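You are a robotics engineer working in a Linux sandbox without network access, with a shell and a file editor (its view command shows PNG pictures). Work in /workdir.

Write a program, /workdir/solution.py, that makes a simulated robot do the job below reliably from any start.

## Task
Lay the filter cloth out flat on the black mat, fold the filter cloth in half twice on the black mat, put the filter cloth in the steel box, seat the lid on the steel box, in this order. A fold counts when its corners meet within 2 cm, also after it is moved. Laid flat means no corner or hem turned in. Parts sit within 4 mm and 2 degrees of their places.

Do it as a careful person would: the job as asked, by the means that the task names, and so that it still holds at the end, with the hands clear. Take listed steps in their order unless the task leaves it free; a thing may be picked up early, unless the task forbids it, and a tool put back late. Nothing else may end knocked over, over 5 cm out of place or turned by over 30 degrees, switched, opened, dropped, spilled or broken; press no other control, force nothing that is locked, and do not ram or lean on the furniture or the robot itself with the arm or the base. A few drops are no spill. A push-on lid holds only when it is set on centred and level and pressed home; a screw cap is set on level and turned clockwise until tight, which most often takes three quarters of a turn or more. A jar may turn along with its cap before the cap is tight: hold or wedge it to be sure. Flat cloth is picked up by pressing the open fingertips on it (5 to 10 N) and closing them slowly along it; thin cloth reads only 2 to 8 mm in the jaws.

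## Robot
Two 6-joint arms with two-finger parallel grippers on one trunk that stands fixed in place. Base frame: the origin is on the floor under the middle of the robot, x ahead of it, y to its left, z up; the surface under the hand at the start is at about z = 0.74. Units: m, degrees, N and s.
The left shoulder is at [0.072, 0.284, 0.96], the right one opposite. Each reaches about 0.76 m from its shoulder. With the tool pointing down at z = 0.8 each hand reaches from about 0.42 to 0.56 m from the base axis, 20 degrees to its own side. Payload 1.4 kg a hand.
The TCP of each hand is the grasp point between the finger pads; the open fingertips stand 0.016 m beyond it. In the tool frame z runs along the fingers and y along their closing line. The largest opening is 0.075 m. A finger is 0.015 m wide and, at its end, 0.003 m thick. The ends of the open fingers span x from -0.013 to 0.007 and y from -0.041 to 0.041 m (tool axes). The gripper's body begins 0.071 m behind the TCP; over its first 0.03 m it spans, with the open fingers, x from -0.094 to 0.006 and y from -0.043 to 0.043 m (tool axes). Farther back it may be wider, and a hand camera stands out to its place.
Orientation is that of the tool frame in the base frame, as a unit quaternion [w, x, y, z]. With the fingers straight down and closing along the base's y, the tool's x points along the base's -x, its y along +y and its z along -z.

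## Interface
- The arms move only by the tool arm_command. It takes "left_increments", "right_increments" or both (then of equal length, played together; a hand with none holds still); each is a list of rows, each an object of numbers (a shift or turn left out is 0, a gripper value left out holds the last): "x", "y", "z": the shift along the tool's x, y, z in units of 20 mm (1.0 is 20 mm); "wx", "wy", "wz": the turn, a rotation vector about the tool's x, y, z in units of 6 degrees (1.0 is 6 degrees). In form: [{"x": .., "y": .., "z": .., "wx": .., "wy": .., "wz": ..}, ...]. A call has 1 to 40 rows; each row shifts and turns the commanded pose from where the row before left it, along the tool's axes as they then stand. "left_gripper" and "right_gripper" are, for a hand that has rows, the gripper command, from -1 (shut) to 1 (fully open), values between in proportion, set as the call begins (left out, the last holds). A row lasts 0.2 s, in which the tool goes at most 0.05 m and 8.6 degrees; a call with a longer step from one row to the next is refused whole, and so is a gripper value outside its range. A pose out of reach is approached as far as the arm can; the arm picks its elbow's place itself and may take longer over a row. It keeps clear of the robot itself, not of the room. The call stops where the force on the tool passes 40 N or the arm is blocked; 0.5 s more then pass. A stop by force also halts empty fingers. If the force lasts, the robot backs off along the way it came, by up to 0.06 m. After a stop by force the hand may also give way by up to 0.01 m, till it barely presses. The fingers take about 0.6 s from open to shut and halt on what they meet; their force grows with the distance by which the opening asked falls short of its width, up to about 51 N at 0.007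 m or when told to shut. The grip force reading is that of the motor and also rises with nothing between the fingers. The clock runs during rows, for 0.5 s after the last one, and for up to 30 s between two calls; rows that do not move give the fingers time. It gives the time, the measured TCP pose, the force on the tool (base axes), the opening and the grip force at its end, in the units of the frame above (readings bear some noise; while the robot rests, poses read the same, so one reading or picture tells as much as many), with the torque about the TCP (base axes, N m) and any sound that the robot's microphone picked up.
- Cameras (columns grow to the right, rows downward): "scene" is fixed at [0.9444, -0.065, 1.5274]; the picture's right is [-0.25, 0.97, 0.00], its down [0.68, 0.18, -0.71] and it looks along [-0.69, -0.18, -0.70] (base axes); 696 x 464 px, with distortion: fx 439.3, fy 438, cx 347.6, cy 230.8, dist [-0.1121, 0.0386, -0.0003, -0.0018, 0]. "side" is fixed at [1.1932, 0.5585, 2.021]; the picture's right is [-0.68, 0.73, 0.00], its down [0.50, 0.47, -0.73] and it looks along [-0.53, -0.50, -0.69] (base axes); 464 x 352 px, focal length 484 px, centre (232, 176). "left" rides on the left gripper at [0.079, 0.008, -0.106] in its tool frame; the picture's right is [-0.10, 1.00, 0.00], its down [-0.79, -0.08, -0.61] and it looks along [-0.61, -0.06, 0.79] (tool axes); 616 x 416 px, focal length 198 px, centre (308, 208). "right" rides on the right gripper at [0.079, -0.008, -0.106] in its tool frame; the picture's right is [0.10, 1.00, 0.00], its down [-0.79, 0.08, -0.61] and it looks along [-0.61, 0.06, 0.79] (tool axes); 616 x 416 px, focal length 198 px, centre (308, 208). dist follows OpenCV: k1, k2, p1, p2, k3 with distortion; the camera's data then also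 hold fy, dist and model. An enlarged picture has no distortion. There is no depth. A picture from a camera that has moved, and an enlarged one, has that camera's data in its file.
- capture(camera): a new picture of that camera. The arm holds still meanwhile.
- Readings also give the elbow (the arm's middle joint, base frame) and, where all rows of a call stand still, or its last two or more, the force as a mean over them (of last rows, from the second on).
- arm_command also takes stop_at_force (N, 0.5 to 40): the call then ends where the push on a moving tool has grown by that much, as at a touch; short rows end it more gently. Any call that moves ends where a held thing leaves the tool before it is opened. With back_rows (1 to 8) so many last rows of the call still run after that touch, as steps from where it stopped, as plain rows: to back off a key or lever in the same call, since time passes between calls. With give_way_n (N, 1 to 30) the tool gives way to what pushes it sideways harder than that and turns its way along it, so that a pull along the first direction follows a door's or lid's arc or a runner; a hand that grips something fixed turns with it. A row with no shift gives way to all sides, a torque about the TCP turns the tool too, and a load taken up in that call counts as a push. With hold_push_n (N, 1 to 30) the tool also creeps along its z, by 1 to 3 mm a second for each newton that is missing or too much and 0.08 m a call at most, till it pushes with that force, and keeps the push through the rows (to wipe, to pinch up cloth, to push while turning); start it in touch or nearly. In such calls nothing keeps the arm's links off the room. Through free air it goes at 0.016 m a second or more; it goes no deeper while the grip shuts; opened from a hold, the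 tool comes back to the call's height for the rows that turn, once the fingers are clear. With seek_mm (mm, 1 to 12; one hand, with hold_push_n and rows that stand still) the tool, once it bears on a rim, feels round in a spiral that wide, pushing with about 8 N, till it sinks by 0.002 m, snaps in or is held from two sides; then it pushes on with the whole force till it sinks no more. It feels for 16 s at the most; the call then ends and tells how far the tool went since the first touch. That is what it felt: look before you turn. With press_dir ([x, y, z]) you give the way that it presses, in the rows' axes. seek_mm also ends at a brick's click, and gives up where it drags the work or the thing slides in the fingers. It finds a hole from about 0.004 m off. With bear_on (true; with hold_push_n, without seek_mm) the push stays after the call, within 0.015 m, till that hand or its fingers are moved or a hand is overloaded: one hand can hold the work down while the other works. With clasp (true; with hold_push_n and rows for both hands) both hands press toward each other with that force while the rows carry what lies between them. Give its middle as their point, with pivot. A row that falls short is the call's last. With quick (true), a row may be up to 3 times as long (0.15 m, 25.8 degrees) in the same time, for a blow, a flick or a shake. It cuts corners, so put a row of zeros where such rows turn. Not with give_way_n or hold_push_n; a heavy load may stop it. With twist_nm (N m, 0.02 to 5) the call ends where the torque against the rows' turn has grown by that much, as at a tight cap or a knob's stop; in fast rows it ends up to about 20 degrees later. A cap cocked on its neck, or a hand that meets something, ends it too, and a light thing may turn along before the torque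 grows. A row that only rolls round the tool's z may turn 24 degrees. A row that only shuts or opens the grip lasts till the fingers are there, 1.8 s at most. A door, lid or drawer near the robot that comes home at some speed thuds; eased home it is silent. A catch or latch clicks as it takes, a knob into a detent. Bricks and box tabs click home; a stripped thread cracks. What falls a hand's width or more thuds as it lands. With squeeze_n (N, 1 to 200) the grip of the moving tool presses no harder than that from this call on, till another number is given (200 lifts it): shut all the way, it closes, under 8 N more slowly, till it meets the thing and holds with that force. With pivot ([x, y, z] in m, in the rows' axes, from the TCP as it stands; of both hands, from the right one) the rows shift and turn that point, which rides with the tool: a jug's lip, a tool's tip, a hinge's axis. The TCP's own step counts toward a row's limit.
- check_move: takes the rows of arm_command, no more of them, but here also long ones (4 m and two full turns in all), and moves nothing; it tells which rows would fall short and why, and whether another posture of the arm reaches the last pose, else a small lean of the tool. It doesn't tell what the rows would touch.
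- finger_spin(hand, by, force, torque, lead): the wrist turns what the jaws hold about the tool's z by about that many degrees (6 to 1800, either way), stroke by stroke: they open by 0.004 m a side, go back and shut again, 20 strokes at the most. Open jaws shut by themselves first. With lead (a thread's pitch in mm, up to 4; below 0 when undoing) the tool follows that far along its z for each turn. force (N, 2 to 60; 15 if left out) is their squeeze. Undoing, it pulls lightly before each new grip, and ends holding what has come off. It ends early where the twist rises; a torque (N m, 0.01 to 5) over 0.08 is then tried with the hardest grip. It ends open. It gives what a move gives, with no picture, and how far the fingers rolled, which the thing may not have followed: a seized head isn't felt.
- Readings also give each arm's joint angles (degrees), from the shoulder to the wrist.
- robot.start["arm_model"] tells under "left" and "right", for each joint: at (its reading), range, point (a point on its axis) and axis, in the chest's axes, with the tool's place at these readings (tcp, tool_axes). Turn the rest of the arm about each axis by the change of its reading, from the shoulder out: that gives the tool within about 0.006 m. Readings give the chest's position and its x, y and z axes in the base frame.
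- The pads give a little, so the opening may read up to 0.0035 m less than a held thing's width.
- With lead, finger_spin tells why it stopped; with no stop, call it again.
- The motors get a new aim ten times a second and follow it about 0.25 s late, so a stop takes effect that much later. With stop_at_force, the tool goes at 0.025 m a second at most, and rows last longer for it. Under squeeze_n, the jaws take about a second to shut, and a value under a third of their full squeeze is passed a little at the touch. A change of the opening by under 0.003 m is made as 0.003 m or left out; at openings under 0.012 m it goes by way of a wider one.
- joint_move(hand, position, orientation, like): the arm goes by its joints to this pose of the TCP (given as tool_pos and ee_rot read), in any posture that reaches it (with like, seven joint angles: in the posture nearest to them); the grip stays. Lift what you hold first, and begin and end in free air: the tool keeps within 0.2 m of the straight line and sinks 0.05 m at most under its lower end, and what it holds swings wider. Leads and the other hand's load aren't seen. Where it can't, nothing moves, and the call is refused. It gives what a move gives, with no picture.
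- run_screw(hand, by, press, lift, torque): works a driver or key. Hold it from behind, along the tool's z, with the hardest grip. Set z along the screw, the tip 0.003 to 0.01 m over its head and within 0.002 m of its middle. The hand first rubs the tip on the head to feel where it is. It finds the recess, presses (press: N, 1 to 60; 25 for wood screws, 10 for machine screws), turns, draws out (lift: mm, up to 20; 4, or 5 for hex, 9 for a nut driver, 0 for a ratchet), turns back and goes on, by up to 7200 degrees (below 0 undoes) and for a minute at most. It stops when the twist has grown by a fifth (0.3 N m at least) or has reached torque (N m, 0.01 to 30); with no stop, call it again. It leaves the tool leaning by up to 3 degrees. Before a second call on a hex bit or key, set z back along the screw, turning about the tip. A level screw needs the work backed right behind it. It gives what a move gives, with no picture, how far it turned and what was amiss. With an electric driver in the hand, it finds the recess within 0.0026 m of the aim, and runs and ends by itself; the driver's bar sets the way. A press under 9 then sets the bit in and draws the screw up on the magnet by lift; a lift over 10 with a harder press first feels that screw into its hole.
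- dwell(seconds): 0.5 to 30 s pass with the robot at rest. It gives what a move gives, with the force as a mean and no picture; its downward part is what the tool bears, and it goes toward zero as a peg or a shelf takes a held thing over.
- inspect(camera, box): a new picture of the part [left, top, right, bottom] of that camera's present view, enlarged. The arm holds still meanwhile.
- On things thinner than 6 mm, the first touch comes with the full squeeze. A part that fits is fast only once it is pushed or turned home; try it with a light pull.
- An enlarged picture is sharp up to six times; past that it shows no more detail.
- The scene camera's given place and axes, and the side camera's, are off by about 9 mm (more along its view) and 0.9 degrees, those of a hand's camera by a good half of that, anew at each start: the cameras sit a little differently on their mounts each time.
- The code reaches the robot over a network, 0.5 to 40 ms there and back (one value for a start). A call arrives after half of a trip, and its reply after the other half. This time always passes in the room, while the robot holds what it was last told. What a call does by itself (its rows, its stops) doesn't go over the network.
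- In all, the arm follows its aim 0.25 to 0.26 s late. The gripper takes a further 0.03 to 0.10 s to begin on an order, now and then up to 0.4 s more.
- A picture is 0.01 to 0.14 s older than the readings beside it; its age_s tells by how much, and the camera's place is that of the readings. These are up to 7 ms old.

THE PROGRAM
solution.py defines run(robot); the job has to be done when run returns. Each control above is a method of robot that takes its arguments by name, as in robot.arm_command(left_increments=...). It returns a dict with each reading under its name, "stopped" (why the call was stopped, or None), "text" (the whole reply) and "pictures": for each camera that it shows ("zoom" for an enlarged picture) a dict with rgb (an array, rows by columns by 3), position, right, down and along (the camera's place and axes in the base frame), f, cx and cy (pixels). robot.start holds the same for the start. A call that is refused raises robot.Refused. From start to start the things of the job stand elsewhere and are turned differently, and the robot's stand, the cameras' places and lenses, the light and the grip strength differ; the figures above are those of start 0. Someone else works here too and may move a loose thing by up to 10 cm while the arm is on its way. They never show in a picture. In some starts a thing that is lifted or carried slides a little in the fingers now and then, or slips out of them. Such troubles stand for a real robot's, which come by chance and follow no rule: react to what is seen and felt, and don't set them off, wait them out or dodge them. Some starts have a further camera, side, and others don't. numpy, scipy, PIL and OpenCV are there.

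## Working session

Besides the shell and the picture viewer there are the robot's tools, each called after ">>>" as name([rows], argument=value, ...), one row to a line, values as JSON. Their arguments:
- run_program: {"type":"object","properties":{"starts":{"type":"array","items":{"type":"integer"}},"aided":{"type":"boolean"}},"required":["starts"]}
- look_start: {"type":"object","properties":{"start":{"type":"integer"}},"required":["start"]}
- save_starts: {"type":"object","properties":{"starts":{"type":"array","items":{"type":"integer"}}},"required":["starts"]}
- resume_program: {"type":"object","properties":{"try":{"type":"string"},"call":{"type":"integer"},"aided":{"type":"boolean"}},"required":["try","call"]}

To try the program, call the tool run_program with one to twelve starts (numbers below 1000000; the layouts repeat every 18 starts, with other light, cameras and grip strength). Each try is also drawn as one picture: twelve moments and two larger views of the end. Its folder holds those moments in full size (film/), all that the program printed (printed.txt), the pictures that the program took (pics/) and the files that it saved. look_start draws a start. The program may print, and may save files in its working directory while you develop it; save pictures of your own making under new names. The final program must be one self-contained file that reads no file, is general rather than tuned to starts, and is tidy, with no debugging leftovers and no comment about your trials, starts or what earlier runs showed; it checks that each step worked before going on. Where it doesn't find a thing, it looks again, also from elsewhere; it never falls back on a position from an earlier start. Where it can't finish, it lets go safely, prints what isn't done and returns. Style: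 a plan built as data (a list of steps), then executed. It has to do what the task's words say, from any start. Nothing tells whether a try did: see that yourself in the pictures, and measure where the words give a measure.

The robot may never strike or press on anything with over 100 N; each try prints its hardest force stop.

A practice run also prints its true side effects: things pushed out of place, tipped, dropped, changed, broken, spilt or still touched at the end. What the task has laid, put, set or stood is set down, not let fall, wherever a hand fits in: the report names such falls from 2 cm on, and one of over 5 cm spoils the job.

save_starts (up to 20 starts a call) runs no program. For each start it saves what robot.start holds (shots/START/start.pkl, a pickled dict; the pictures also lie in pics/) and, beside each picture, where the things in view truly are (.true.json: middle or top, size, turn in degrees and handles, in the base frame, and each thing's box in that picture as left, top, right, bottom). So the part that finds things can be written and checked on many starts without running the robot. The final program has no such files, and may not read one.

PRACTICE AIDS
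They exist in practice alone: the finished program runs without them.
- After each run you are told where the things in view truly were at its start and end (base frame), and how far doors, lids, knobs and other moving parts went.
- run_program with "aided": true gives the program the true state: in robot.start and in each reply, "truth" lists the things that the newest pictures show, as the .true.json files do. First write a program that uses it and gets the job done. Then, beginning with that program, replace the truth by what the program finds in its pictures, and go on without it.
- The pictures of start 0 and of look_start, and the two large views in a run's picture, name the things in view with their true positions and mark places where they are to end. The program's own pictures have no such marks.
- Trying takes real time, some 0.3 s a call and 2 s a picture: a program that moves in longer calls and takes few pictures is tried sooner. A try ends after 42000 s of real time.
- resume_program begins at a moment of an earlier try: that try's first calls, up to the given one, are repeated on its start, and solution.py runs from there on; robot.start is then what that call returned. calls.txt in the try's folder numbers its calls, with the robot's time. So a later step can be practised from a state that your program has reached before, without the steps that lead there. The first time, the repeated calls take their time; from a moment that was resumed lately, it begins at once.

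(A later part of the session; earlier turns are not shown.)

```bash
cd /workdir; cat src/h_cloth_steps.py
```

```text
# ---------------------------------------------------------------- spreading

LAYING = ((0.3, 0.295, 85, -35), (0.2, 0.19, 70, -5), (0.11, 0.09, 45, 20), (0.05, 0.035, 20, 40), (0, 0.014, 0, 50))
STRAIGHTENING = ((0.008, 0.035, 20), (0.045, 0.075, 40), (0.09, 0.085, 40), (0.045, 0.072, 40), (0.01, 0.036, 40),
                 (0, 0.022, 40))
MOST_MENDS = 2
SHOVELLING = ((0.03, 0.04, -30), (0.03, 0.004, -30), (-0.03, 0.004, -30), (-0.04, 0.03, -30))


class Site:
    """Where the cloth is to lie: its middle, and the way that leads from its near hem to its far one."""

    def __init__(self, middle, ahead):
        self.middle, self.ahead, self.left = np.array(middle), direction(ahead), left_of(direction(ahead))

    def xy(self, ahead, left=0.0):
        return self.middle + ahead * self.ahead + left * self.left


def choose_site(rig):
    between = (rig.left.foot + rig.right.foot)[:2] / 2
    near, rightmost = (between[0] + 0.245, 0.012) if between[0] > -0.45 else (-0.205, 0.025)
    return Site((near + CLOTH_SIDE / 2, np.clip(between[1], rightmost, 0.03)), 0.0)


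class Hold:
    """A corner in the jaws, and how the hand must turn to lay the cloth ahead of it on the site."""

    def __init__(self, scoop, toward, site):
        self.scoop, self.hand, self.hem = scoop, scoop.hand, scoop.hem(toward)
        self.yaw = heading(toward) - self.hem + wrap(heading(-side_of(self.hand) * site.left) - heading(toward))
        self.flips = direction(heading(scoop.bisector) + self.yaw) @ site.ahead < 0

    def joints(self, tip, share, steep, bend, guess):
        """For the cloth turned so far to the site, falling away ahead so steeply and bent so at the fingertips."""
        over, bend = (np.pi - steep, -bend) if self.flips else (steep, bend)
        yaw = share * self.yaw
        return self.hand.reach(tip, self.scoop.carrying(self.hem, yaw, over, bend), guess,
                               np.r_[direction(self.hem + yaw), 0])

    def strain(self, site):
        """How far the wrist would fall short of keeping the hem untwisted."""
        lying = self.scoop.facing + self.yaw - self.flips * side_of(self.hand) * np.pi / 2
        hanging = lying + side_of(self.hand) * np.pi / 4
        rolls = [facing - self.hand.outward(site.xy(ahead, side_of(self.hand) * 0.14))
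                 for facing, ahead in ((hanging, 0.2), (lying, -0.15))]
        return sum((max(abs(roll) - rad(112), 0) / rad(60)) ** 2 for roll in rolls)


def best_pair(job, corners, limit):
    """The cheapest scoops of two corners, by the left hand and the right, that keep the arms apart."""
    def cost(hold):
        return hold.scoop.cost + min(hold.strain(job.site), 2.5) + 2 * (nearly_open and not hold.flips)

    nearly_open = job.cloth.area > 0.7 * CLOTH_SIDE ** 2
    choices = [[(cost(Hold(s, other.xy - corner.xy, job.site)), s) for s in scoop_options(hand, corner)]
               for hand, corner, other in zip(job.rig.hands, corners, corners[::-1])]
    pairs = sorted(((a + b, s, t) for a, s in choices[0] for b, t in choices[1]), key=lambda pair: pair[0])
    return next(((cost, [s, t]) for cost, s, t in pairs if cost < limit and gap_between(s.balls, t.balls) > 0.03),
                (np.inf, None))


def shunning(corner, shunned):
    return sum(cost for xy, cost in shunned if norm(corner.xy - xy) < 0.03)


def choose_hem(job):
    """Scoops for the two pointed places of the outline that most likely span a whole hem."""
    def corner_cost(corner):
        return min(corner.doubt, 12) / 4 + min(corner.blunt / 0.012, 1) + shunning(corner, job.shunned)

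    outline = job.cloth
    pairs = [(corner_cost(a) + corner_cost(b) + abs(norm(a.xy - b.xy) - CLOTH_SIDE + 0.01) / 0.04
              + min(outline.bulge(a.xy, b.xy) / 0.03, 2), a, b)
             for a, b in permutations(outline.corners, 2)
             if norm(a.xy - b.xy) > 0.18 and unit(a.xy - b.xy) @ job.site.left > -0.35]
    best = (np.inf, None)
    for cost, *corners in sorted(pairs, key=lambda pair: pair[0]):
        extra, scoops = best_pair(job, corners, 2 * (best[0] - cost)) if cost < best[0] else (0, None)
        if scoops:
            best = (cost + extra / 2, scoops)
    note('hem cost', float(best[0]))
    return best[1]


def choose_corner(rig, outline, shunned):
    """A scoop, by the left hand if it can, of the place of the outline that is most likely a corner."""
    options = [(min(corner.doubt, 30) / 3 + scoop.cost + 4 * (hand is rig.right) + 2 * shunning(corner, shunned), scoop)
               for corner in outline.corners for hand in rig.hands for scoop in scoop_options(hand, corner)[:1]]
    return [min(options, key=lambda option: option[0])[1]] if options else None


def trail_out(rig, site, hand):
    """Hang the cloth by one corner and trail it over the mat, which brings its other corners out."""
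    side = side_of(hand)
    start, end = site.xy(0.14, 0.02 - 0.17 * side), site.xy(-0.11, 0.03 + 0.16 * side)
    facing = hand.outward(site.middle)
    rise = [upright(hand, at((hand.tip[:2] + start) / 2, 0.28)), upright(hand, at(start, 0.46), facing)]
    fall = [upright(hand, at(start + share * (end - start), height), facing)
            for share, height in ((0.14, 0.39), (0.8, 0.09), (1, 0.012))]
    if rig.line({hand: rise}, speed=0.25) and rig.line({hand: fall}, speed=0.18):
        let_go(rig, [hand], 0.03)


def hang_and_lay(rig, site, scoops):
    """Lift the cloth by two places, draw it taut, and lay it out toward the robot; how the hands hold it."""
    left, right = rig.hands
    holds = [Hold(s, t.xy - s.xy, site) for s, t in (scoops, scoops[::-1])]
    middle, across = (left.tip + right.tip)[:2] / 2, (left.tip - right.tip)[:2]
    swing, span = wrap(heading(site.left) - heading(across)), norm(across)
    front = max(0.01 - CLOTH_SIDE / 2, 0.033 - MAT_HALF[0] - site.middle @ site.ahead)
    top = site.xy(front + 0.34)

    def lead(stops, **options):
        routes = {hand: [hand.q] for hand in rig.hands}
        for xy, width, height, share, steep, bend in stops:
            way = direction(heading(across) + share * swing)
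            for hold in holds:
                tip = at(xy + side_of(hold.hand) * width / 2 * way, height)
                routes[hold.hand].append(hold.joints(tip, share, steep(hold), bend(hold), routes[hold.hand][-1]))
        if not rig.line({hand: route[1:] for hand, route in routes.items()}, **options):
            raise Failed('a corner was lost on the way')

    def rising(share):
        return (lambda hold: np.pi / 2 * (2 - share if hold.flips else share),
                lambda hold: (1 - share) * np.pi / 2 * (-1 if hold.flips else 1) - share * rad(45))

    def fixed(steep, bend):
        return lambda hold: rad(steep), lambda hold: rad(bend)

    lead([(middle + share ** 2 * (top - middle), max(0.96 * span, share * 0.2), 0.02 + 0.32 * share ** 0.7, share,
           *rising(share ** 0.6)) for share in (0.1, 0.25, 0.5, 0.75, 1)], speed=0.22)
    for _ in range(8):
        span = norm(left.tip - right.tip)
        lead([(top, span + 0.03, 0.34, 1, *rising(1))], speed=0.05)
        if norm(left.tip - right.tip) < span + 0.018:
            break
    span = norm(left.tip - right.tip)
    note('taut', float(span), 'flips', [h.flips for h in holds], [round(np.degrees(h.yaw)) for h in holds])
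    aside = np.array([max(-0.13 - site.xy(front)[0], 0.02), 0.035]) * (span > CLOTH_SIDE + 0.035)
    lead([(site.xy(front + ahead) + aside * (1 - ahead / 0.3), span + 0.008, height, 1, *fixed(steep, bend))
          for ahead, height, steep, bend in LAYING], speed=0.16)
    stage('laid', scoops)
    return holds


def flaw(outline, site):
    """How far the outline is from the whole square lying on the mat; under 1, no hem is turned in."""
    if outline.area < 0.8 * CLOTH_SIDE ** 2:
        return np.inf
    quad = outline.quad(site.ahead)
    sides = [(a.xy, b.xy, 0.028 + 1.3 * max(a.blunt, b.blunt)) for a, b in zip(quad, quad[1:] + quad[:1])]
    note('quad', 'sides', np.array([norm(a - b) for a, b, _ in sides]), 'bulge', np.array([outline.bulge(*side) for side in sides]), 'blunt', np.array([c.blunt for c in quad]), 'angle', [round(np.degrees(c.angle)) for c in quad])
    return max([(1 - outline.area / CLOTH_SIDE ** 2) / 0.04]
               + [max(c.blunt / 0.042, (np.abs(c.xy) - MAT_HALF).max() / 0.015) for c in quad]
               + [max((CLOTH_SIDE - norm(a - b)) / 0.016, outline.bulge(a, b, skip) / 0.012) for a, b, skip in sides])


def missing_tip(job, corner):
    """How much of the corner's tip is missing, judged by how wide it ends in enlarged pictures."""
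    rig, spot, missing = job.rig, [at(corner.xy + 0.025 * corner.inward)], []
    for view in [rig.zoom(view, spot, 0.065) for view in job.views[:2]] + rig.fixed_views(spot, 0.065):
        points = cloth_outline([view]).points - corner.xy
        points = points[norm(points, axis=1) < 0.035]
        if len(points) > 30:
            depth, aside = points @ corner.inward, points @ left_of(corner.inward)
            missing.append(np.mean([np.ptp(aside[depth < depth.min() + cut]) / 2 - cut for cut in (0.002, 0.004, 0.006)]))
    stage_tip(job, corner, missing)
    return np.median(missing) if missing and corner.blunt < 0.016 else corner.blunt


def mends(job, corner):
    return sum(norm(corner.xy - xy) < 0.06 for xy in job.mended)


def turned_tips(job):
    """The corners of the open cloth whose tips stand up or are turned in, the near ones first."""
    if job.tips is None:
        quad = job.cloth.quad(job.site.ahead)
        missing = [missing_tip(job, corner) for corner in quad]
        short = [max(part, corner.blunt - 0.005) for corner, part in zip(quad, missing)]
        tips = [corner.xy + part * corner.inward for corner, part in zip(quad, short)]
        job.limpness += np.clip(norm(tips[1] - tips[3]) - norm(tips[0] - tips[2]), -0.015, 0.015)
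        note('  limpness', np.array([norm(tips[1] - tips[3]) - norm(tips[0] - tips[2]), job.limpness]))
        slack = 0.0003 * job.tries[flatten_tips]
        job.tips = [quad[k] for k in (0, 3, 1, 2)
                    if missing[k] > 0.0072 + slack or k in (0, 3) and not mends(job, quad[k]) and short[k] > 0.0052 + slack]
    return job.tips


def lies_open(job):
    return flaw(job.cloth, job.site) < min(0.8 + 0.05 * job.tries[spread_cloth], 1.3)


def lies_flat(job):
    return lies_open(job) and not turned_tips(job)


def lay_by(job, scoops):
    """Take the cloth by these two places and lay it out, noting which diagonal is limp; whether it could be taken."""
    rig, site = job.rig, job.site
    if not take(rig, scoops, 0.035):
        return False
    spot = scoops[0].xy - job.cloth.middle
    job.limpness *= -np.sign((spot @ site.ahead) * (spot @ site.left)) * (job.cloth.area > 0.9 * CLOTH_SIDE ** 2)
    doubled = [hold for hold in hang_and_lay(rig, site, scoops) if hold.hand.width > DOUBLED]
    job.limpness += sum(0.008 * side_of(hold.hand) for hold in doubled)
    job.mended, job.shovelled = MOST_MENDS * [hold.hand.tip[:2] for hold in doubled if not hold.flips], False
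    job.shunned = [(hand.tip[:2], 1.0) for hand in rig.hands]
    let_go(rig, rig.hands)
    return True


def spread_cloth(job):
    """One round of spreading: lay the cloth out by a hem or, where none shows, trail it out by a corner."""
    rig, site, outline = job.rig, job.site, job.cloth
    if not len(outline.points):
        raise Failed('the cloth is not in view')
    heap = outline.area < 0.035 and np.ptp(outline.points, axis=0).max() < 0.27 or outline.middle[1] > 0.2
    stuck = job.lays >= 3 and outline.area < 0.9 * CLOTH_SIDE ** 2
    scoops = not heap and not stuck and choose_hem(job) or choose_corner(rig, outline, job.shunned)
    if not scoops or job.misses >= 3:
        hand, job.shunned, job.lays, job.misses = pinch_anywhere(rig, outline), [], 0, 0
        return hand and trail_out(rig, site, hand)
    if len(scoops) == 2 and lay_by(job, scoops):
        job.lays, job.misses = job.lays + 1, 0
    elif len(scoops) == 1 and take(rig, scoops, 0.035):
        trail_out(rig, site, scoops[0].hand)
        job.shunned, job.lays, job.misses = [], 0, 0
    else:
        job.shunned, job.misses = job.shunned + [(scoop.xy, 3.0) for scoop in scoops], job.misses + 1


def straighten_tip(job, corner):
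    """Scoop up a tip that is turned up and in, let the cloth's weight bend it back, and lay it down again."""
    rig = job.rig
    options = [scoop for hand in rig.hands for scoop in scoop_options(hand, corner, kind=TipScoop)]
    scoop = min(options, key=lambda scoop: scoop.cost, default=None)
    job.mended.append(corner.xy)
    if not scoop or not take(rig, [scoop], 0.025):
        raise Failed('the tip cannot be taken')
    doubled = scoop.hand.width > DOUBLED
    rig.line({scoop.hand: scoop.lifting(STRAIGHTENING)}, speed=0.12)
    stage('mended', [scoop])
    let_go(rig, [scoop.hand])
    if doubled and not job.shovelled:
        job.shovelled = True
        stage_snap('before shovel', scoop.hand)
        rig.line({scoop.hand: scoop.lifting(SHOVELLING)}, speed=0.07, openings={scoop.hand: 0.0})


def turn_over(job):
    """Lay the open cloth out anew by its far corners."""
    scoops = best_pair(job, job.cloth.quad(job.site.ahead)[1:3], np.inf)[1] or choose_hem(job)
    if not scoops or not lay_by(job, scoops):
        raise Failed('the cloth cannot be turned over')


def flatten_tips(job):
    """Straighten a near tip; one that is far or tucked under is got at by turning the cloth over."""
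    for corner in turned_tips(job):
        near = (corner.xy - job.cloth.middle) @ job.site.ahead < 0
        if near and mends(job, corner) < MOST_MENDS:
            return straighten_tip(job, corner)
    return turn_over(job)


# ---------------------------------------------------------------- folding

End = namedtuple('End', 'xy inward')
HANG_HEIGHT = 0.178
SAGGING = np.array([1, 1.06])
TRAILING = ((0.235, 0.168, -5, 45), (0.195, 0.147, -5, 40), (0.14, 0.125, -5, 40), (0.08, 0.08, -5, 45),
            (0.025, 0.03, 0, 48), (0, 0.012, 0, 50))


def line_ends(job, along):
    """The two ends of the printed line that halves the cloth and runs about that way, the one behind first."""
    middle, _, angle = cv2.minAreaRect(np.float32(job.cloth.points))
    along = direction(heading(along) + wrap(rad(angle) - heading(along), np.pi / 2))
    half = np.ptp(job.cloth.points @ along) / 2
    places = [printed_line(job.views, middle - half * way, way, (0.02, 0.06), LAYER, 0.025) for way in (along, -along)]
    if any(xy is None for xy in places):
        raise Failed('the line to fold on does not show')
    along = unit(places[1] - places[0])
    return [End(job.cloth.crossing(xy, along), way) for xy, way in zip(places, (along, -along))]


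def line_pinch(hand, end, ahead, tilt):
    """A pinch of this end of the line, the fingers pointing ahead by this tilt at least; or None."""
    options = scoop_options(hand, end, 1, (tilt,), (0,), LinePinch)
    return next((pinch for pinch in options if direction(pinch.facing) @ ahead > 0), None)


def lead_line(rig, grips, way, stops, speed):
    """Lead the pinches through stops that give each its place, its height and how far it points against the way."""
    routes = {grip.hand: [grip.hand.q] for grip in grips}
    for stop in stops:
        for grip, (xy, height, trailing) in zip(grips, stop):
            axes = tipped(way, rad(trailing)) @ about_z(wrap(heading(way) - heading(grip.inward), np.pi)) @ grip.axes
            routes[grip.hand].append(grip.hand.reach(at(xy, height), axes, routes[grip.hand][-1], np.r_[left_of(way), 0]))
    went = rig.line({hand: route[1:] for hand, route in routes.items()}, speed)
    if not went and len(stops) > 1 or min(hand.width for hand in routes) < HOLDING:
        raise Failed('the cloth was lost on the way')


def folding_place(job):
    """Where the middle of the cloth is to lie once folded: ahead between the arms, and clear of the box."""
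    site, between = job.site, (job.rig.left.foot + job.rig.right.foot)[:2] / 2
    clear = np.clip(0.333 - (between - job.box.middle) @ site.left, 0, 0.05)
    return site.xy(-0.003, (between - site.middle) @ site.left + clear)


def line_grips(job):
    """For each side that the cloth can be laid down toward: its cost, that side, and the near and the far pinch."""
    rig, ahead, place = job.rig, job.site.ahead, folding_place(job)
    near_end, far_end = line_ends(job, ahead)
    plans = []
    for hand in rig.hands:
        grips = [line_pinch(rig.other(hand), near_end, ahead, 6), line_pinch(hand, far_end, ahead, 36)]
        cost = norm(far_end.xy - hand.foot[:2]) + 2 * norm(place - hand.foot[:2]) - 10 * limp_side(job, side_of(hand))
        plans += [(cost, side_of(hand), grips)] if all(grips) else []
    return sorted(plans, key=lambda plan: plan[0])


def limp_side(job, side):
    """Whether the near corner on this side lies on the limp diagonal, whose tips are the easier to get under."""
    return side * job.limpness >= 0


def lies_ready(job):
    """Whether the cloth lies flat, and so that the first fold can bring a limp corner lowest."""
    if not lies_flat(job):
        return False
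    with suppress(Failed):
        return job.tries[turn_over] >= 2 or any(limp_side(job, side) for _, side, _ in line_grips(job))
    return True


def draw_even(rig, hand, place):
    """Draw the top layer toward the fold here, as it comes to lie too far out where the fingers stood upright."""
    for stroke in scoop_options(hand, place, 2, (0,), (0,), Stroke)[:1]:
        rig.travel({hand: stroke.pose(0.04)})
        stage_stroke(stroke)
        touch_down(rig, [stroke])
        stroke.draw(rig, 0.013)


def fold_once(job):
    """Lift the cloth by its middle line, so that both halves hang from it, and lay them down on one side."""
    rig, ahead, plans = job.rig, job.site.ahead, line_grips(job)
    if not plans:
        raise Failed('the line is out of reach')
    _, side, (near, far) = plans[0]
    grips, way, job.hem_side, job.setbacks = [near, far], side * job.site.left, -side, 0
    note('  limp', np.array([job.limpness, stage_limpness(job)]), 'hem', job.hem_side, 'plans', len(plans))
    if not take(rig, [far], 0.015):
        raise Failed('the line cannot be taken')
    lead_line(rig, [far], way, [[(far.pinch, 0.02, 40)]], 0.1)
    if not take(rig, [near], 0.015):
        raise Failed('the line cannot be taken')
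    start = np.array([near.pinch, far.pinch])
    end = folding_place(job) + CLOTH_SIDE / 4 * way
    halves = np.outer([-0.5, 0.5], ahead)
    top = end - TRAILING[0][0] * way + norm(start[1] - start[0]) * halves
    lead_line(rig, grips, way, [zip(start + share * (top - start), rise * HANG_HEIGHT * SAGGING, (-12, 42))
                                for share, rise in ((0.05, 0.4), (0.25, 0.8), (0.5, 1), (0.9, 1))], 0.16)
    lead_line(rig, grips, way, [zip(top + 0.02 * halves, TRAILING[0][1] * SAGGING, TRAILING[0][2:])], 0.05)
    span = (far.hand.tip - near.hand.tip)[:2] @ ahead + 0.004
    note('  span', np.array([norm(start[1] - start[0]), span]))
    stage('hanging', grips, 0.17)
    lead_line(rig, grips, way, [zip(end - back * way + span * halves, height * SAGGING, trailing)
                                for back, height, *trailing in TRAILING[1:]], 0.12)
    stage('laid', grips, 0.17)
    spot = near.hand.tip[:2] + 0.02 * ahead - 0.045 * way
    let_go(rig, rig.hands)
    draw_even(rig, near.hand, End(spot, unit(way - 0.15 * ahead)))


FOLD_ARC = ((0.03, 0.09), (0.11, 0.22), (0.3, 0.35), (0.5, 0.39), (0.68, 0.33), (0.83, 0.2), (0.95, 0.06), (1, 0))


def fold_route(scoop, other, end, arc=FOLD_ARC):
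    """Joint angles that carry a scooped corner over to this place, and how badly the arm manages that."""
    hand, hem = scoop.hand, scoop.hem(other.xy - scoop.xy)
    along = direction(hem)
    start = scoop.pinch - 0.004 * scoop.inward
    route, strain = [scoop.q], 0.0
    for share, rise in arc:
        tip = at(start + share * (end - start), 0.015 + rise * norm(end - start))
        over = np.pi - 2 * np.arctan2(rise, share)
        relief = turn([0, scoop.tilt * (0.35 * np.sin(over) + 0.3 * over / np.pi), 0])
        axes = scoop.carrying(hem, 0, over, np.pi / 2 - over * 135 / 180) @ relief
        route.append(hand.reach(tip, axes, route[-1], np.r_[along, 0]))
        place, actual = hand.pose(route[-1])
        strain = max(strain, norm(place - tip) / 0.002 + norm((axes.T - actual.T) @ np.r_[along, 0]) / 0.3)
    return route[1:], strain + norm(turn_vector(axes.T @ actual)) / rad(30)


def plan_fold(rig, corners, goals):
    """The cost and the scoops, by the left hand and the right, that best carry the corners onto the goals."""
    choices = []
    for hand, corner, other, goal in zip(rig.hands, corners, corners[::-1], goals):
        choices.append([])
        for scoop in scoop_options(hand, corner, 2, (0, 24), (0,)):
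            route, strain = fold_route(scoop, other, goal, FOLD_ARC[1::2])
            stops = np.array([scoop.pose(HOVER), scoop.q] + route)
            between = interp1d(range(len(stops)), stops, axis=0)(np.linspace(0, len(stops) - 1, 2 * len(stops) - 1))
            choices[-1].append((scoop.cost + strain, scoop, [hand.balls(q) for q in between]))
    plans = [(a + b + max(0.03 - min(map(gap_between, left_balls, right_balls)), 0) / 0.005, [s, t])
             for a, s, left_balls in choices[0] for b, t, right_balls in choices[1]]
    return min(plans, key=lambda plan: plan[0], default=(np.inf, None))


def fold_again(job):
    """Scoop up the two far corners and carry them over onto the near ones."""
    rig = job.rig
    near_left, far_left, far_right, near_right = job.cloth.quad(job.site.ahead)
    goals = [corner.xy + 0.012 * job.site.ahead - side * (0.01 if side == job.hem_side else 0.006) * job.site.left
             for corner, side in ((near_left, 1), (near_right, -1))]
    cost, scoops = plan_fold(rig, (far_left, far_right), goals)
    note('fold plan', float(cost), *goals)
    if not scoops:
        raise Failed('the corners are out of reach')
    loose = scoops[job.hem_side < 0]
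    loose.thinnest = DOUBLED
    if not take(rig, scoops, 0.02):
        raise Failed('the corners cannot be taken')
    routes = {s.hand: fold_route(s, t, goal)[0] for s, t, goal in zip(scoops, scoops[::-1], goals)}
    lifted = rig.line({hand: route[:2] for hand, route in routes.items()}, speed=0.12)
    if not lifted or left_behind(rig, loose, 0.13):
        lay_back(rig, scoops)
        raise Spoilt('a layer was left behind')
    if not rig.line({hand: route[2:] for hand, route in routes.items()}, speed=0.12):
        raise Spoilt('a corner was lost on the way')
    rig.settle(rig.hands)
    stage_fold('end', scoops)
    let_go(rig, rig.hands)


def has_shape(outline, short, long):
    """Whether the outline fills a rectangle with these sides; a flap that is off makes it wider or leaves it gaps."""
    if not len(outline.points):
        return False
    sides = sorted(cv2.minAreaRect(np.float32(outline.points))[1])
    note('shape', np.array(sides), 'fill', outline.area / (short * long))
    return sides[0] < short + 0.012 and sides[1] < 1.04 * long + 0.009 and outline.area > 0.84 * short * long


def folded_once(job):
    return job.setbacks < 3 and has_shape(job.cloth, CLOTH_SIDE / 2, CLOTH_SIDE)


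def folded_twice(job):
    return job.setbacks < 3 and has_shape(job.cloth, CLOTH_SIDE / 2, CLOTH_SIDE / 2)
```

```bash
cd /workdir; cat src/y_job.py src/z_run.py src/i_box.py src/e_setup.py; cat dev/an98.py; cat dev/xh.py; cat dev/x24.py
```

```text
# ---------------------------------------------------------------- the job

TIME_LIMIT = 1800
HEAP_FOCUS, MAT_FOCUS, STEEL_FOCUS = np.array([-0.06, 0.2]), np.array([-0.02, 0.04]), np.array([0.05, -0.3])
VANTAGES = np.array([[0.0, -0.12], [0.05, -0.3], [0.2, -0.2], [-0.1, -0.35]])


class Job:
    """The robot, and the things as they were last seen."""

    def __init__(self, rig):
        self.rig, self.site, self.tries = rig, choose_site(rig), Counter()
        self.cloth = self.tips = self.box = self.lid = self.carried = None
        self.views, self.shunned, self.mended = [], [], []
        self.lays = self.misses = self.setbacks = self.hem_side = 0
        self.shovelled = False

    def track(self, views):
        """Follow the lid and the box in these views, search for them where they have moved, and keep clear of them."""
        lid, box = self.lid, self.box
        self.lid = lid = lid and lid.half and fit_lid(views, lid) or find_lid(views, box) or lid
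        if lid and lid.height < BOX_RIM:
            self.box = box = box and fit_box(hide(views, lid), box) or find_box(views, lid) or box
        if lid and box:
            self.rig.obstacles.update(box=Square(box.middle, box.yaw, BOX_HALF + 0.0015, BOX_RIM),
                                      lid=Square(lid.middle, lid.yaw, LID_HALF, lid.height),
                                      knob=Square(lid.middle, 0.0, KNOB_RADIUS, lid.height + KNOB_TOP))
            stage_things(self)

    def look(self, focus):
        """Stand back, and see the things with all cameras, closely round the focus."""
        rig = self.rig
        rig.travel({hand: watch_pose(hand, focus) for hand in rig.hands})
        hands = [rig.look(hand.name) for hand in rig.hands]
        steel = rig.fixed_views([at(STEEL_FOCUS)], 0.28)
        self.views = hands + (steel if focus is STEEL_FOCUS else rig.fixed_views([at(focus)], 0.25))
        self.cloth, self.tips = cloth_outline(self.views), None
        stage(f'area {self.cloth.area:.4f}')
        self.track(steel + hands)


def steel_found(job):
    return job.box is not None and job.lid is not None


def find_steel(job):
    """Look closely for the box and the lid, each time from elsewhere."""
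    rig, place = job.rig, VANTAGES[job.tries[find_steel] % len(VANTAGES)]
    rig.travel({hand: watch_pose(hand, place) for hand in rig.hands})
    job.track(rig.close_views(rig.hands, [at(STEEL_FOCUS)], 0.28))


Step = namedtuple('Step', 'name act check focus tries needs_last')
PLAN = (
    Step('find the box and the lid', find_steel, steel_found, HEAP_FOCUS, 5, False),
    Step('make room for the cloth', park_lid, lid_aside, HEAP_FOCUS, 6, False),
    Step('spread the cloth out', spread_cloth, lies_open, MAT_FOCUS, 40, False),
    Step('lay its corners flat', flatten_tips, lies_flat, MAT_FOCUS, 24, True),
    Step('turn the cloth the right way', turn_over, lies_ready, MAT_FOCUS, 2, True),
    Step('fold the cloth in half', fold_once, folded_once, MAT_FOCUS, 10, True),
    Step('fold the cloth in half again', fold_again, folded_twice, MAT_FOCUS, 12, True),
    Step('put the cloth in the box', box_cloth, boxed, STEEL_FOCUS, 10, True),
    Step('seat the lid on the box', seat_lid, seated, STEEL_FOCUS, 8, False),
)


def free_hands(job):
    """Set down whatever the hands still hold."""
    rig, carried, job.carried = job.rig, job.carried, None
    for _ in range(3):
        if carried and carried.hand.opening == 0 and carried.held():
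            with suppress(Failed):
                carried.set_down(rig, parking_place(job))
    if carried and carried.hand.opening == 0:
        leave_knob(rig)
    put_down(rig)


def execute(job, plan):
    """Try each step until its check holds, going back where earlier work has come undone; the steps left."""
    done = 0
    while done < len(plan):
        step = plan[done]
        if step.check(job):
            done += 1
        elif step.needs_last and not plan[done - 1].check(job):
            done -= 1
        elif job.tries[step.act] >= step.tries or job.rig.time > TIME_LIMIT:
            break
        else:
            job.tries[step.act] += 1
            note('####', step.name, job.tries[step.act])
            focus = step.focus
            try:
                step.act(job)
            except (Failed, job.rig.robot.Refused) as trouble:
                print(f'{step.name}: {trouble}')
                job.setbacks += 3 if isinstance(trouble, Spoilt) else 1
                focus = MAT_FOCUS if step.needs_last else focus
            free_hands(job)
            job.look(focus)
    return plan[done:]


def run(robot):
    left = PLAN
    try:
        rig = Rig(robot, start_survey(robot))
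        learn_arms(rig)
        left = execute(Job(rig), PLAN)
    except (Failed, robot.Refused) as trouble:
        print(trouble)
    print('Not done: ' + '; '.join(step.name for step in left) if left else 'Done.')


# ---------------------------------------------------------------- into the box

BOX_LIFTING = ((0.008, 0.03, 5), (0.03, 0.06, 10))
BOX_HANGING = ((0.1, 0.14, 30), (0.16, 0.235, 40), (0.16, 0.27, 20))
BOX_TRAILING = ((0.165, 0.27), (0.15, 0.2), (0.07, 0.135), (0.02, 0.07), (0, 0.025))


def box_cloth(job):
    """Scoop up the four loose corners together, hang the cloth by them, and trail it along the box's diagonal."""
    rig, box, hand = job.rig, job.box, job.rig.right
    corner = job.cloth.quad(job.site.ahead)[0 if job.hem_side > 0 else 3]
    options = [scoop for scoop in scoop_options(hand, corner, 4, (0,), (0,)) if direction(scoop.facing) @ job.site.ahead > 0]
    if not options:
        raise Failed('the folded cloth is out of reach')
    scoop = options[0]
    if not take(rig, [scoop], 0.02):
        raise Failed('the folded cloth cannot be taken')
    if not rig.line({hand: scoop.lifting(BOX_LIFTING)}, speed=0.1) or left_behind(rig, scoop, 0.19):
        lay_back(rig, [scoop])
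        raise Spoilt('a layer was left behind')
    yaw = wrap(box.yaw + np.pi / 4 - heading(scoop.bisector), np.pi / 2)
    way = -direction(heading(scoop.bisector) + yaw)
    route = scoop.lifting(BOX_HANGING)
    for back, height in BOX_TRAILING:
        route.append(hand.reach(at(box.middle + (0.073 - back) * way, height),
                                tipped(way, rad(20)) @ about_z(yaw) @ scoop.axes, route[-1], np.r_[left_of(way), 0]))
    for part in (slice(0, 4), slice(4, None)):
        if not rig.line({hand: route[part]}, speed=0.14) or hand.width < HOLDING:
            raise Spoilt('the cloth was lost on the way')
        stage_fold(part.start, [scoop])
    let_go(rig, [hand], 0.022)


def boxed(job):
    """Whether the cloth shows in the box's opening, and nowhere outside it."""
    grid = Grid(job.box.middle - 0.2, job.box.middle + 0.2, 0.002)
    beyond = job.box.outside(grid.xy)
    shown = [grid.draw(view, cloth_pixels(view) & ~view.hidden, MAT_Z + BOX_RIM) > 0.5 for view in job.views]
    inside, outside = ([(cloth & part).sum() * grid.step ** 2 for cloth in shown] for part in (beyond < 0, beyond > 0.005))
    note('boxed', np.array(inside) * 10, np.array(outside) * 10)
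    return max(inside) > 0.008 and sorted(outside)[-2] < 0.0004


# ---------------------------------------------------------------- getting ready

def start_survey(robot):
    """Find the mat and fit the fixed cameras to it."""
    pictures = dict(robot.start['pictures'])
    fixed = [name for name in ('scene', 'side') if name in pictures]
    for camera in fixed * 3:
        view = View(camera, pictures[camera])
        mat = find_mat(view)
        if mat is not None:
            break
        pictures[camera] = robot.capture(camera=camera)['pictures'][camera]
    else:
        raise Failed('the mat is not in view')
    survey = Survey(robot.start, *mat)
    survey.white[camera] = view.white
    for camera in fixed:
        view = survey.view(camera, pictures[camera])
        measure_white(view)
        survey.register(view)
        measure_white(view)
        survey.white[camera] = view.white
        survey.fixed[camera] = pictures[camera]
    return survey


def survey_poses(hand):
    """Poses high over the table from which the hand's camera sees the sides of the mat."""
    middle = hand.outward((0, 0))
    inward = -1 if hand.name == 'left' else 1
    poses = []
    for swing, reach, height, tilt, roll in ((-18, 0.33, 0.27, 8, 25), (-12, 0.42, 0.20, 12, -20),
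                                             (-25, 0.47, 0.16, 20, 60), (-22, 0.40, 0.25, 42, 0)):
        way = middle + inward * rad(swing)
        poses.append(hand.reach(at(hand.foot[:2] + reach * direction(way), height),
                                grip_axes(way + inward * rad(roll), rad(tilt), way)))
    return poses


def learn_arms(rig):
    """Show each hand's camera the mat from several poses."""
    views = {hand: [] for hand in rig.hands}
    for poses in zip(*[survey_poses(hand) for hand in rig.hands]):
        rig.swing(dict(zip(rig.hands, poses)))
        for hand in rig.hands:
            view = rig.look(hand.name)
            if view.registered and measure_white(view):
                rig.survey.white[hand.name] = view.white
            views[hand].append(view)
    for hand in rig.hands:
        rig.survey.register_fingers(hand.name, views[hand])
exec(open('/workdir/dev/load.py').read())
def note(*a): pass
import re
def twill(view,middle,ahead,lam,sig):
    steps=np.arange(-.125,.125,.001); pts=middle+steps[:,None,None]*ahead+steps[:,None]*left_of(ahead)
    px=view.project(np.dstack([pts,np.full(pts.shape[:2],MAT_Z+.002)]))
    ok=view.inside(px)&(view.sample(np.uint8(view.hidden),px)==0)
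    if ok.mean()<.98: return np.nan
    light=view.sample(view.logs.mean(2),px); light=light-cv2.GaussianBlur(light,(0,0),6)
    E=[]
    for th in (np.pi/4,-np.pi/4):
        r=[cv2.filter2D(light,-1,cv2.getGaborKernel((6*sig+1,)*2,sig,th,lam,1,ps,cv2.CV_32F)) for ps in(0,np.pi/2)]
        E.append(np.median(np.hypot(*r)))
    return np.log(E[0]/E[1])
R=[]
for f in sorted(sum((glob.glob(f'/workdir/runs/{p}*/notes.txt') for p in sys.argv[1:]),[])):
    run=f.split('/')[3]
    try: G=Log(run)
    except Exception: continue
    for l in open(f):
        m=re.search(r'^\[(\d+) .*== area (\S+) open (\S+).*?(\[\[.*?\]\])',l)
        if not m or float(m[2])<.095: continue
        n=int(m[1]); C=np.array(eval(m[4]))/1e3
        L=next(l for l in G.looks() if l[0]<=n<=l[-1]); ins=[k for k in L if G.by[k]['name']=='inspect']
        nf=len(G.survey(n).fixed); V=[G.view(k) for k in L[:2]+ins[nf:2*nf]]
        o=cloth_outline(V); mid,_,ang=cv2.minAreaRect(np.float32(o.points)); ahead=direction(wrap(rad(ang),np.pi/2))
        d=C[1,:2]-C[3,:2]; sgn=np.sign((d@ahead)*(d@left_of(ahead)))
        row=[[sgn*twill(v,np.array(mid),ahead,lam,sig) for v in V]+[np.nan]*(4-len(V)) for lam,sig in((7,6),(10,8),(13,10))]
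        R.append(row); print(run[9:],n,int(sgn),np.round(row,2).tolist(),flush=True)
R=np.array(R); print(np.nanmean(R,0),np.nanstd(R,0),np.nanmin(R,0),sep='\n')
def stage_left(s,off):
    n=SPY[0].n; C=corners_now(); t=s.hand.tip-[0,0,MAT_Z]; k=np.argsort(norm(C-t,axis=1))[:s.layers]
    missed=bool((C[k][:,2]<.025).any()); note('   LEFT',f'pic{n} share {off:.2f} missed {missed} tool',(C[k]-t)@s.hand.pose()[1],'z',C[k][:,2])
def stage_tip(job,corner,missing):
    n=SPY[0].n; C=corners_now(); k=norm(C[:,:2]-corner.xy,axis=1).argmin(); d=(C[k,:2]-corner.xy)@corner.inward
    note('   TIP',n-3,4,corner.xy,corner.inward,'own',int(k),f'in {d*1e3:.1f} z {C[k,2]*1e3:.1f} blunt {corner.blunt*1e3:.1f}',np.array(missing))
    LAST['C']=C
LAST={}
def stage_limpness(job):
    C=LAST['C']; return .001 if (-C[:,0]+C[:,1]).argmax()%2 else -.001
def stage_drag():
    d=(.008,.014)[int(SPY[0].t*1000)%2]; note('   DRAG',d); return d
def stage_snap(tag,hand):
    snap(SPY[0].rig,tag.replace(' ','_'),hand.tip*[1,1,0]+[0,0,MAT_Z],.2)
def stage_stroke(s):
    SPY[0].rig.glance(s.hand); C=corners_now(); note('  snap prestroke',f'pic{SPY[0].n}',C,'at',s.xy,f'tilt {np.degrees(s.tilt):.0f}')
def stage_left(s,off):
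    n=SPY[0].n; C=corners_now(); t=s.hand.tip-[0,0,MAT_Z]; k=np.argsort(norm(C-t,axis=1))[:s.layers]
    missed=bool((C[k][:,2]<.025).any()); note('   LEFT',f'pic{n} share {off:.2f} missed {missed} tool',(C[k]-t)@s.hand.pose()[1],'z',C[k][:,2])
def stage_tip(job,corner,missing):
    n=SPY[0].n; C=corners_now(); k=norm(C[:,:2]-corner.xy,axis=1).argmin(); d=(C[k,:2]-corner.xy)@corner.inward
    note('   TIP',n-3,4,corner.xy,corner.inward,'own',int(k),f'in {d*1e3:.1f} z {C[k,2]*1e3:.1f} blunt {corner.blunt*1e3:.1f}',np.array(missing))
    LAST['C']=C
LAST={}
def stage_limpness(job):
    C=LAST['C']; return .001 if (-C[:,0]+C[:,1]).argmax()%2 else -.001
def stage_drag():
    d=(.008,.014)[int(SPY[0].t*1000)%2]; note('   DRAG',d); return d
def stage_snap(tag,hand):
    snap(SPY[0].rig,tag.replace(' ','_'),hand.tip*[1,1,0]+[0,0,MAT_Z],.2)
def stage_stroke(s):
    SPY[0].rig.glance(s.hand); C=corners_now(); note('  snap prestroke',f'pic{SPY[0].n}',C,'at',s.xy,f'tilt {np.degrees(s.tilt):.0f}')
def experiment(spy,rig,resumed):
    global TIME_LIMIT
    TIME_LIMIT=520; learn_arms(rig)
    note('LEFT UNDONE',[s.name for s in execute(Job(rig),PLAN)])
```

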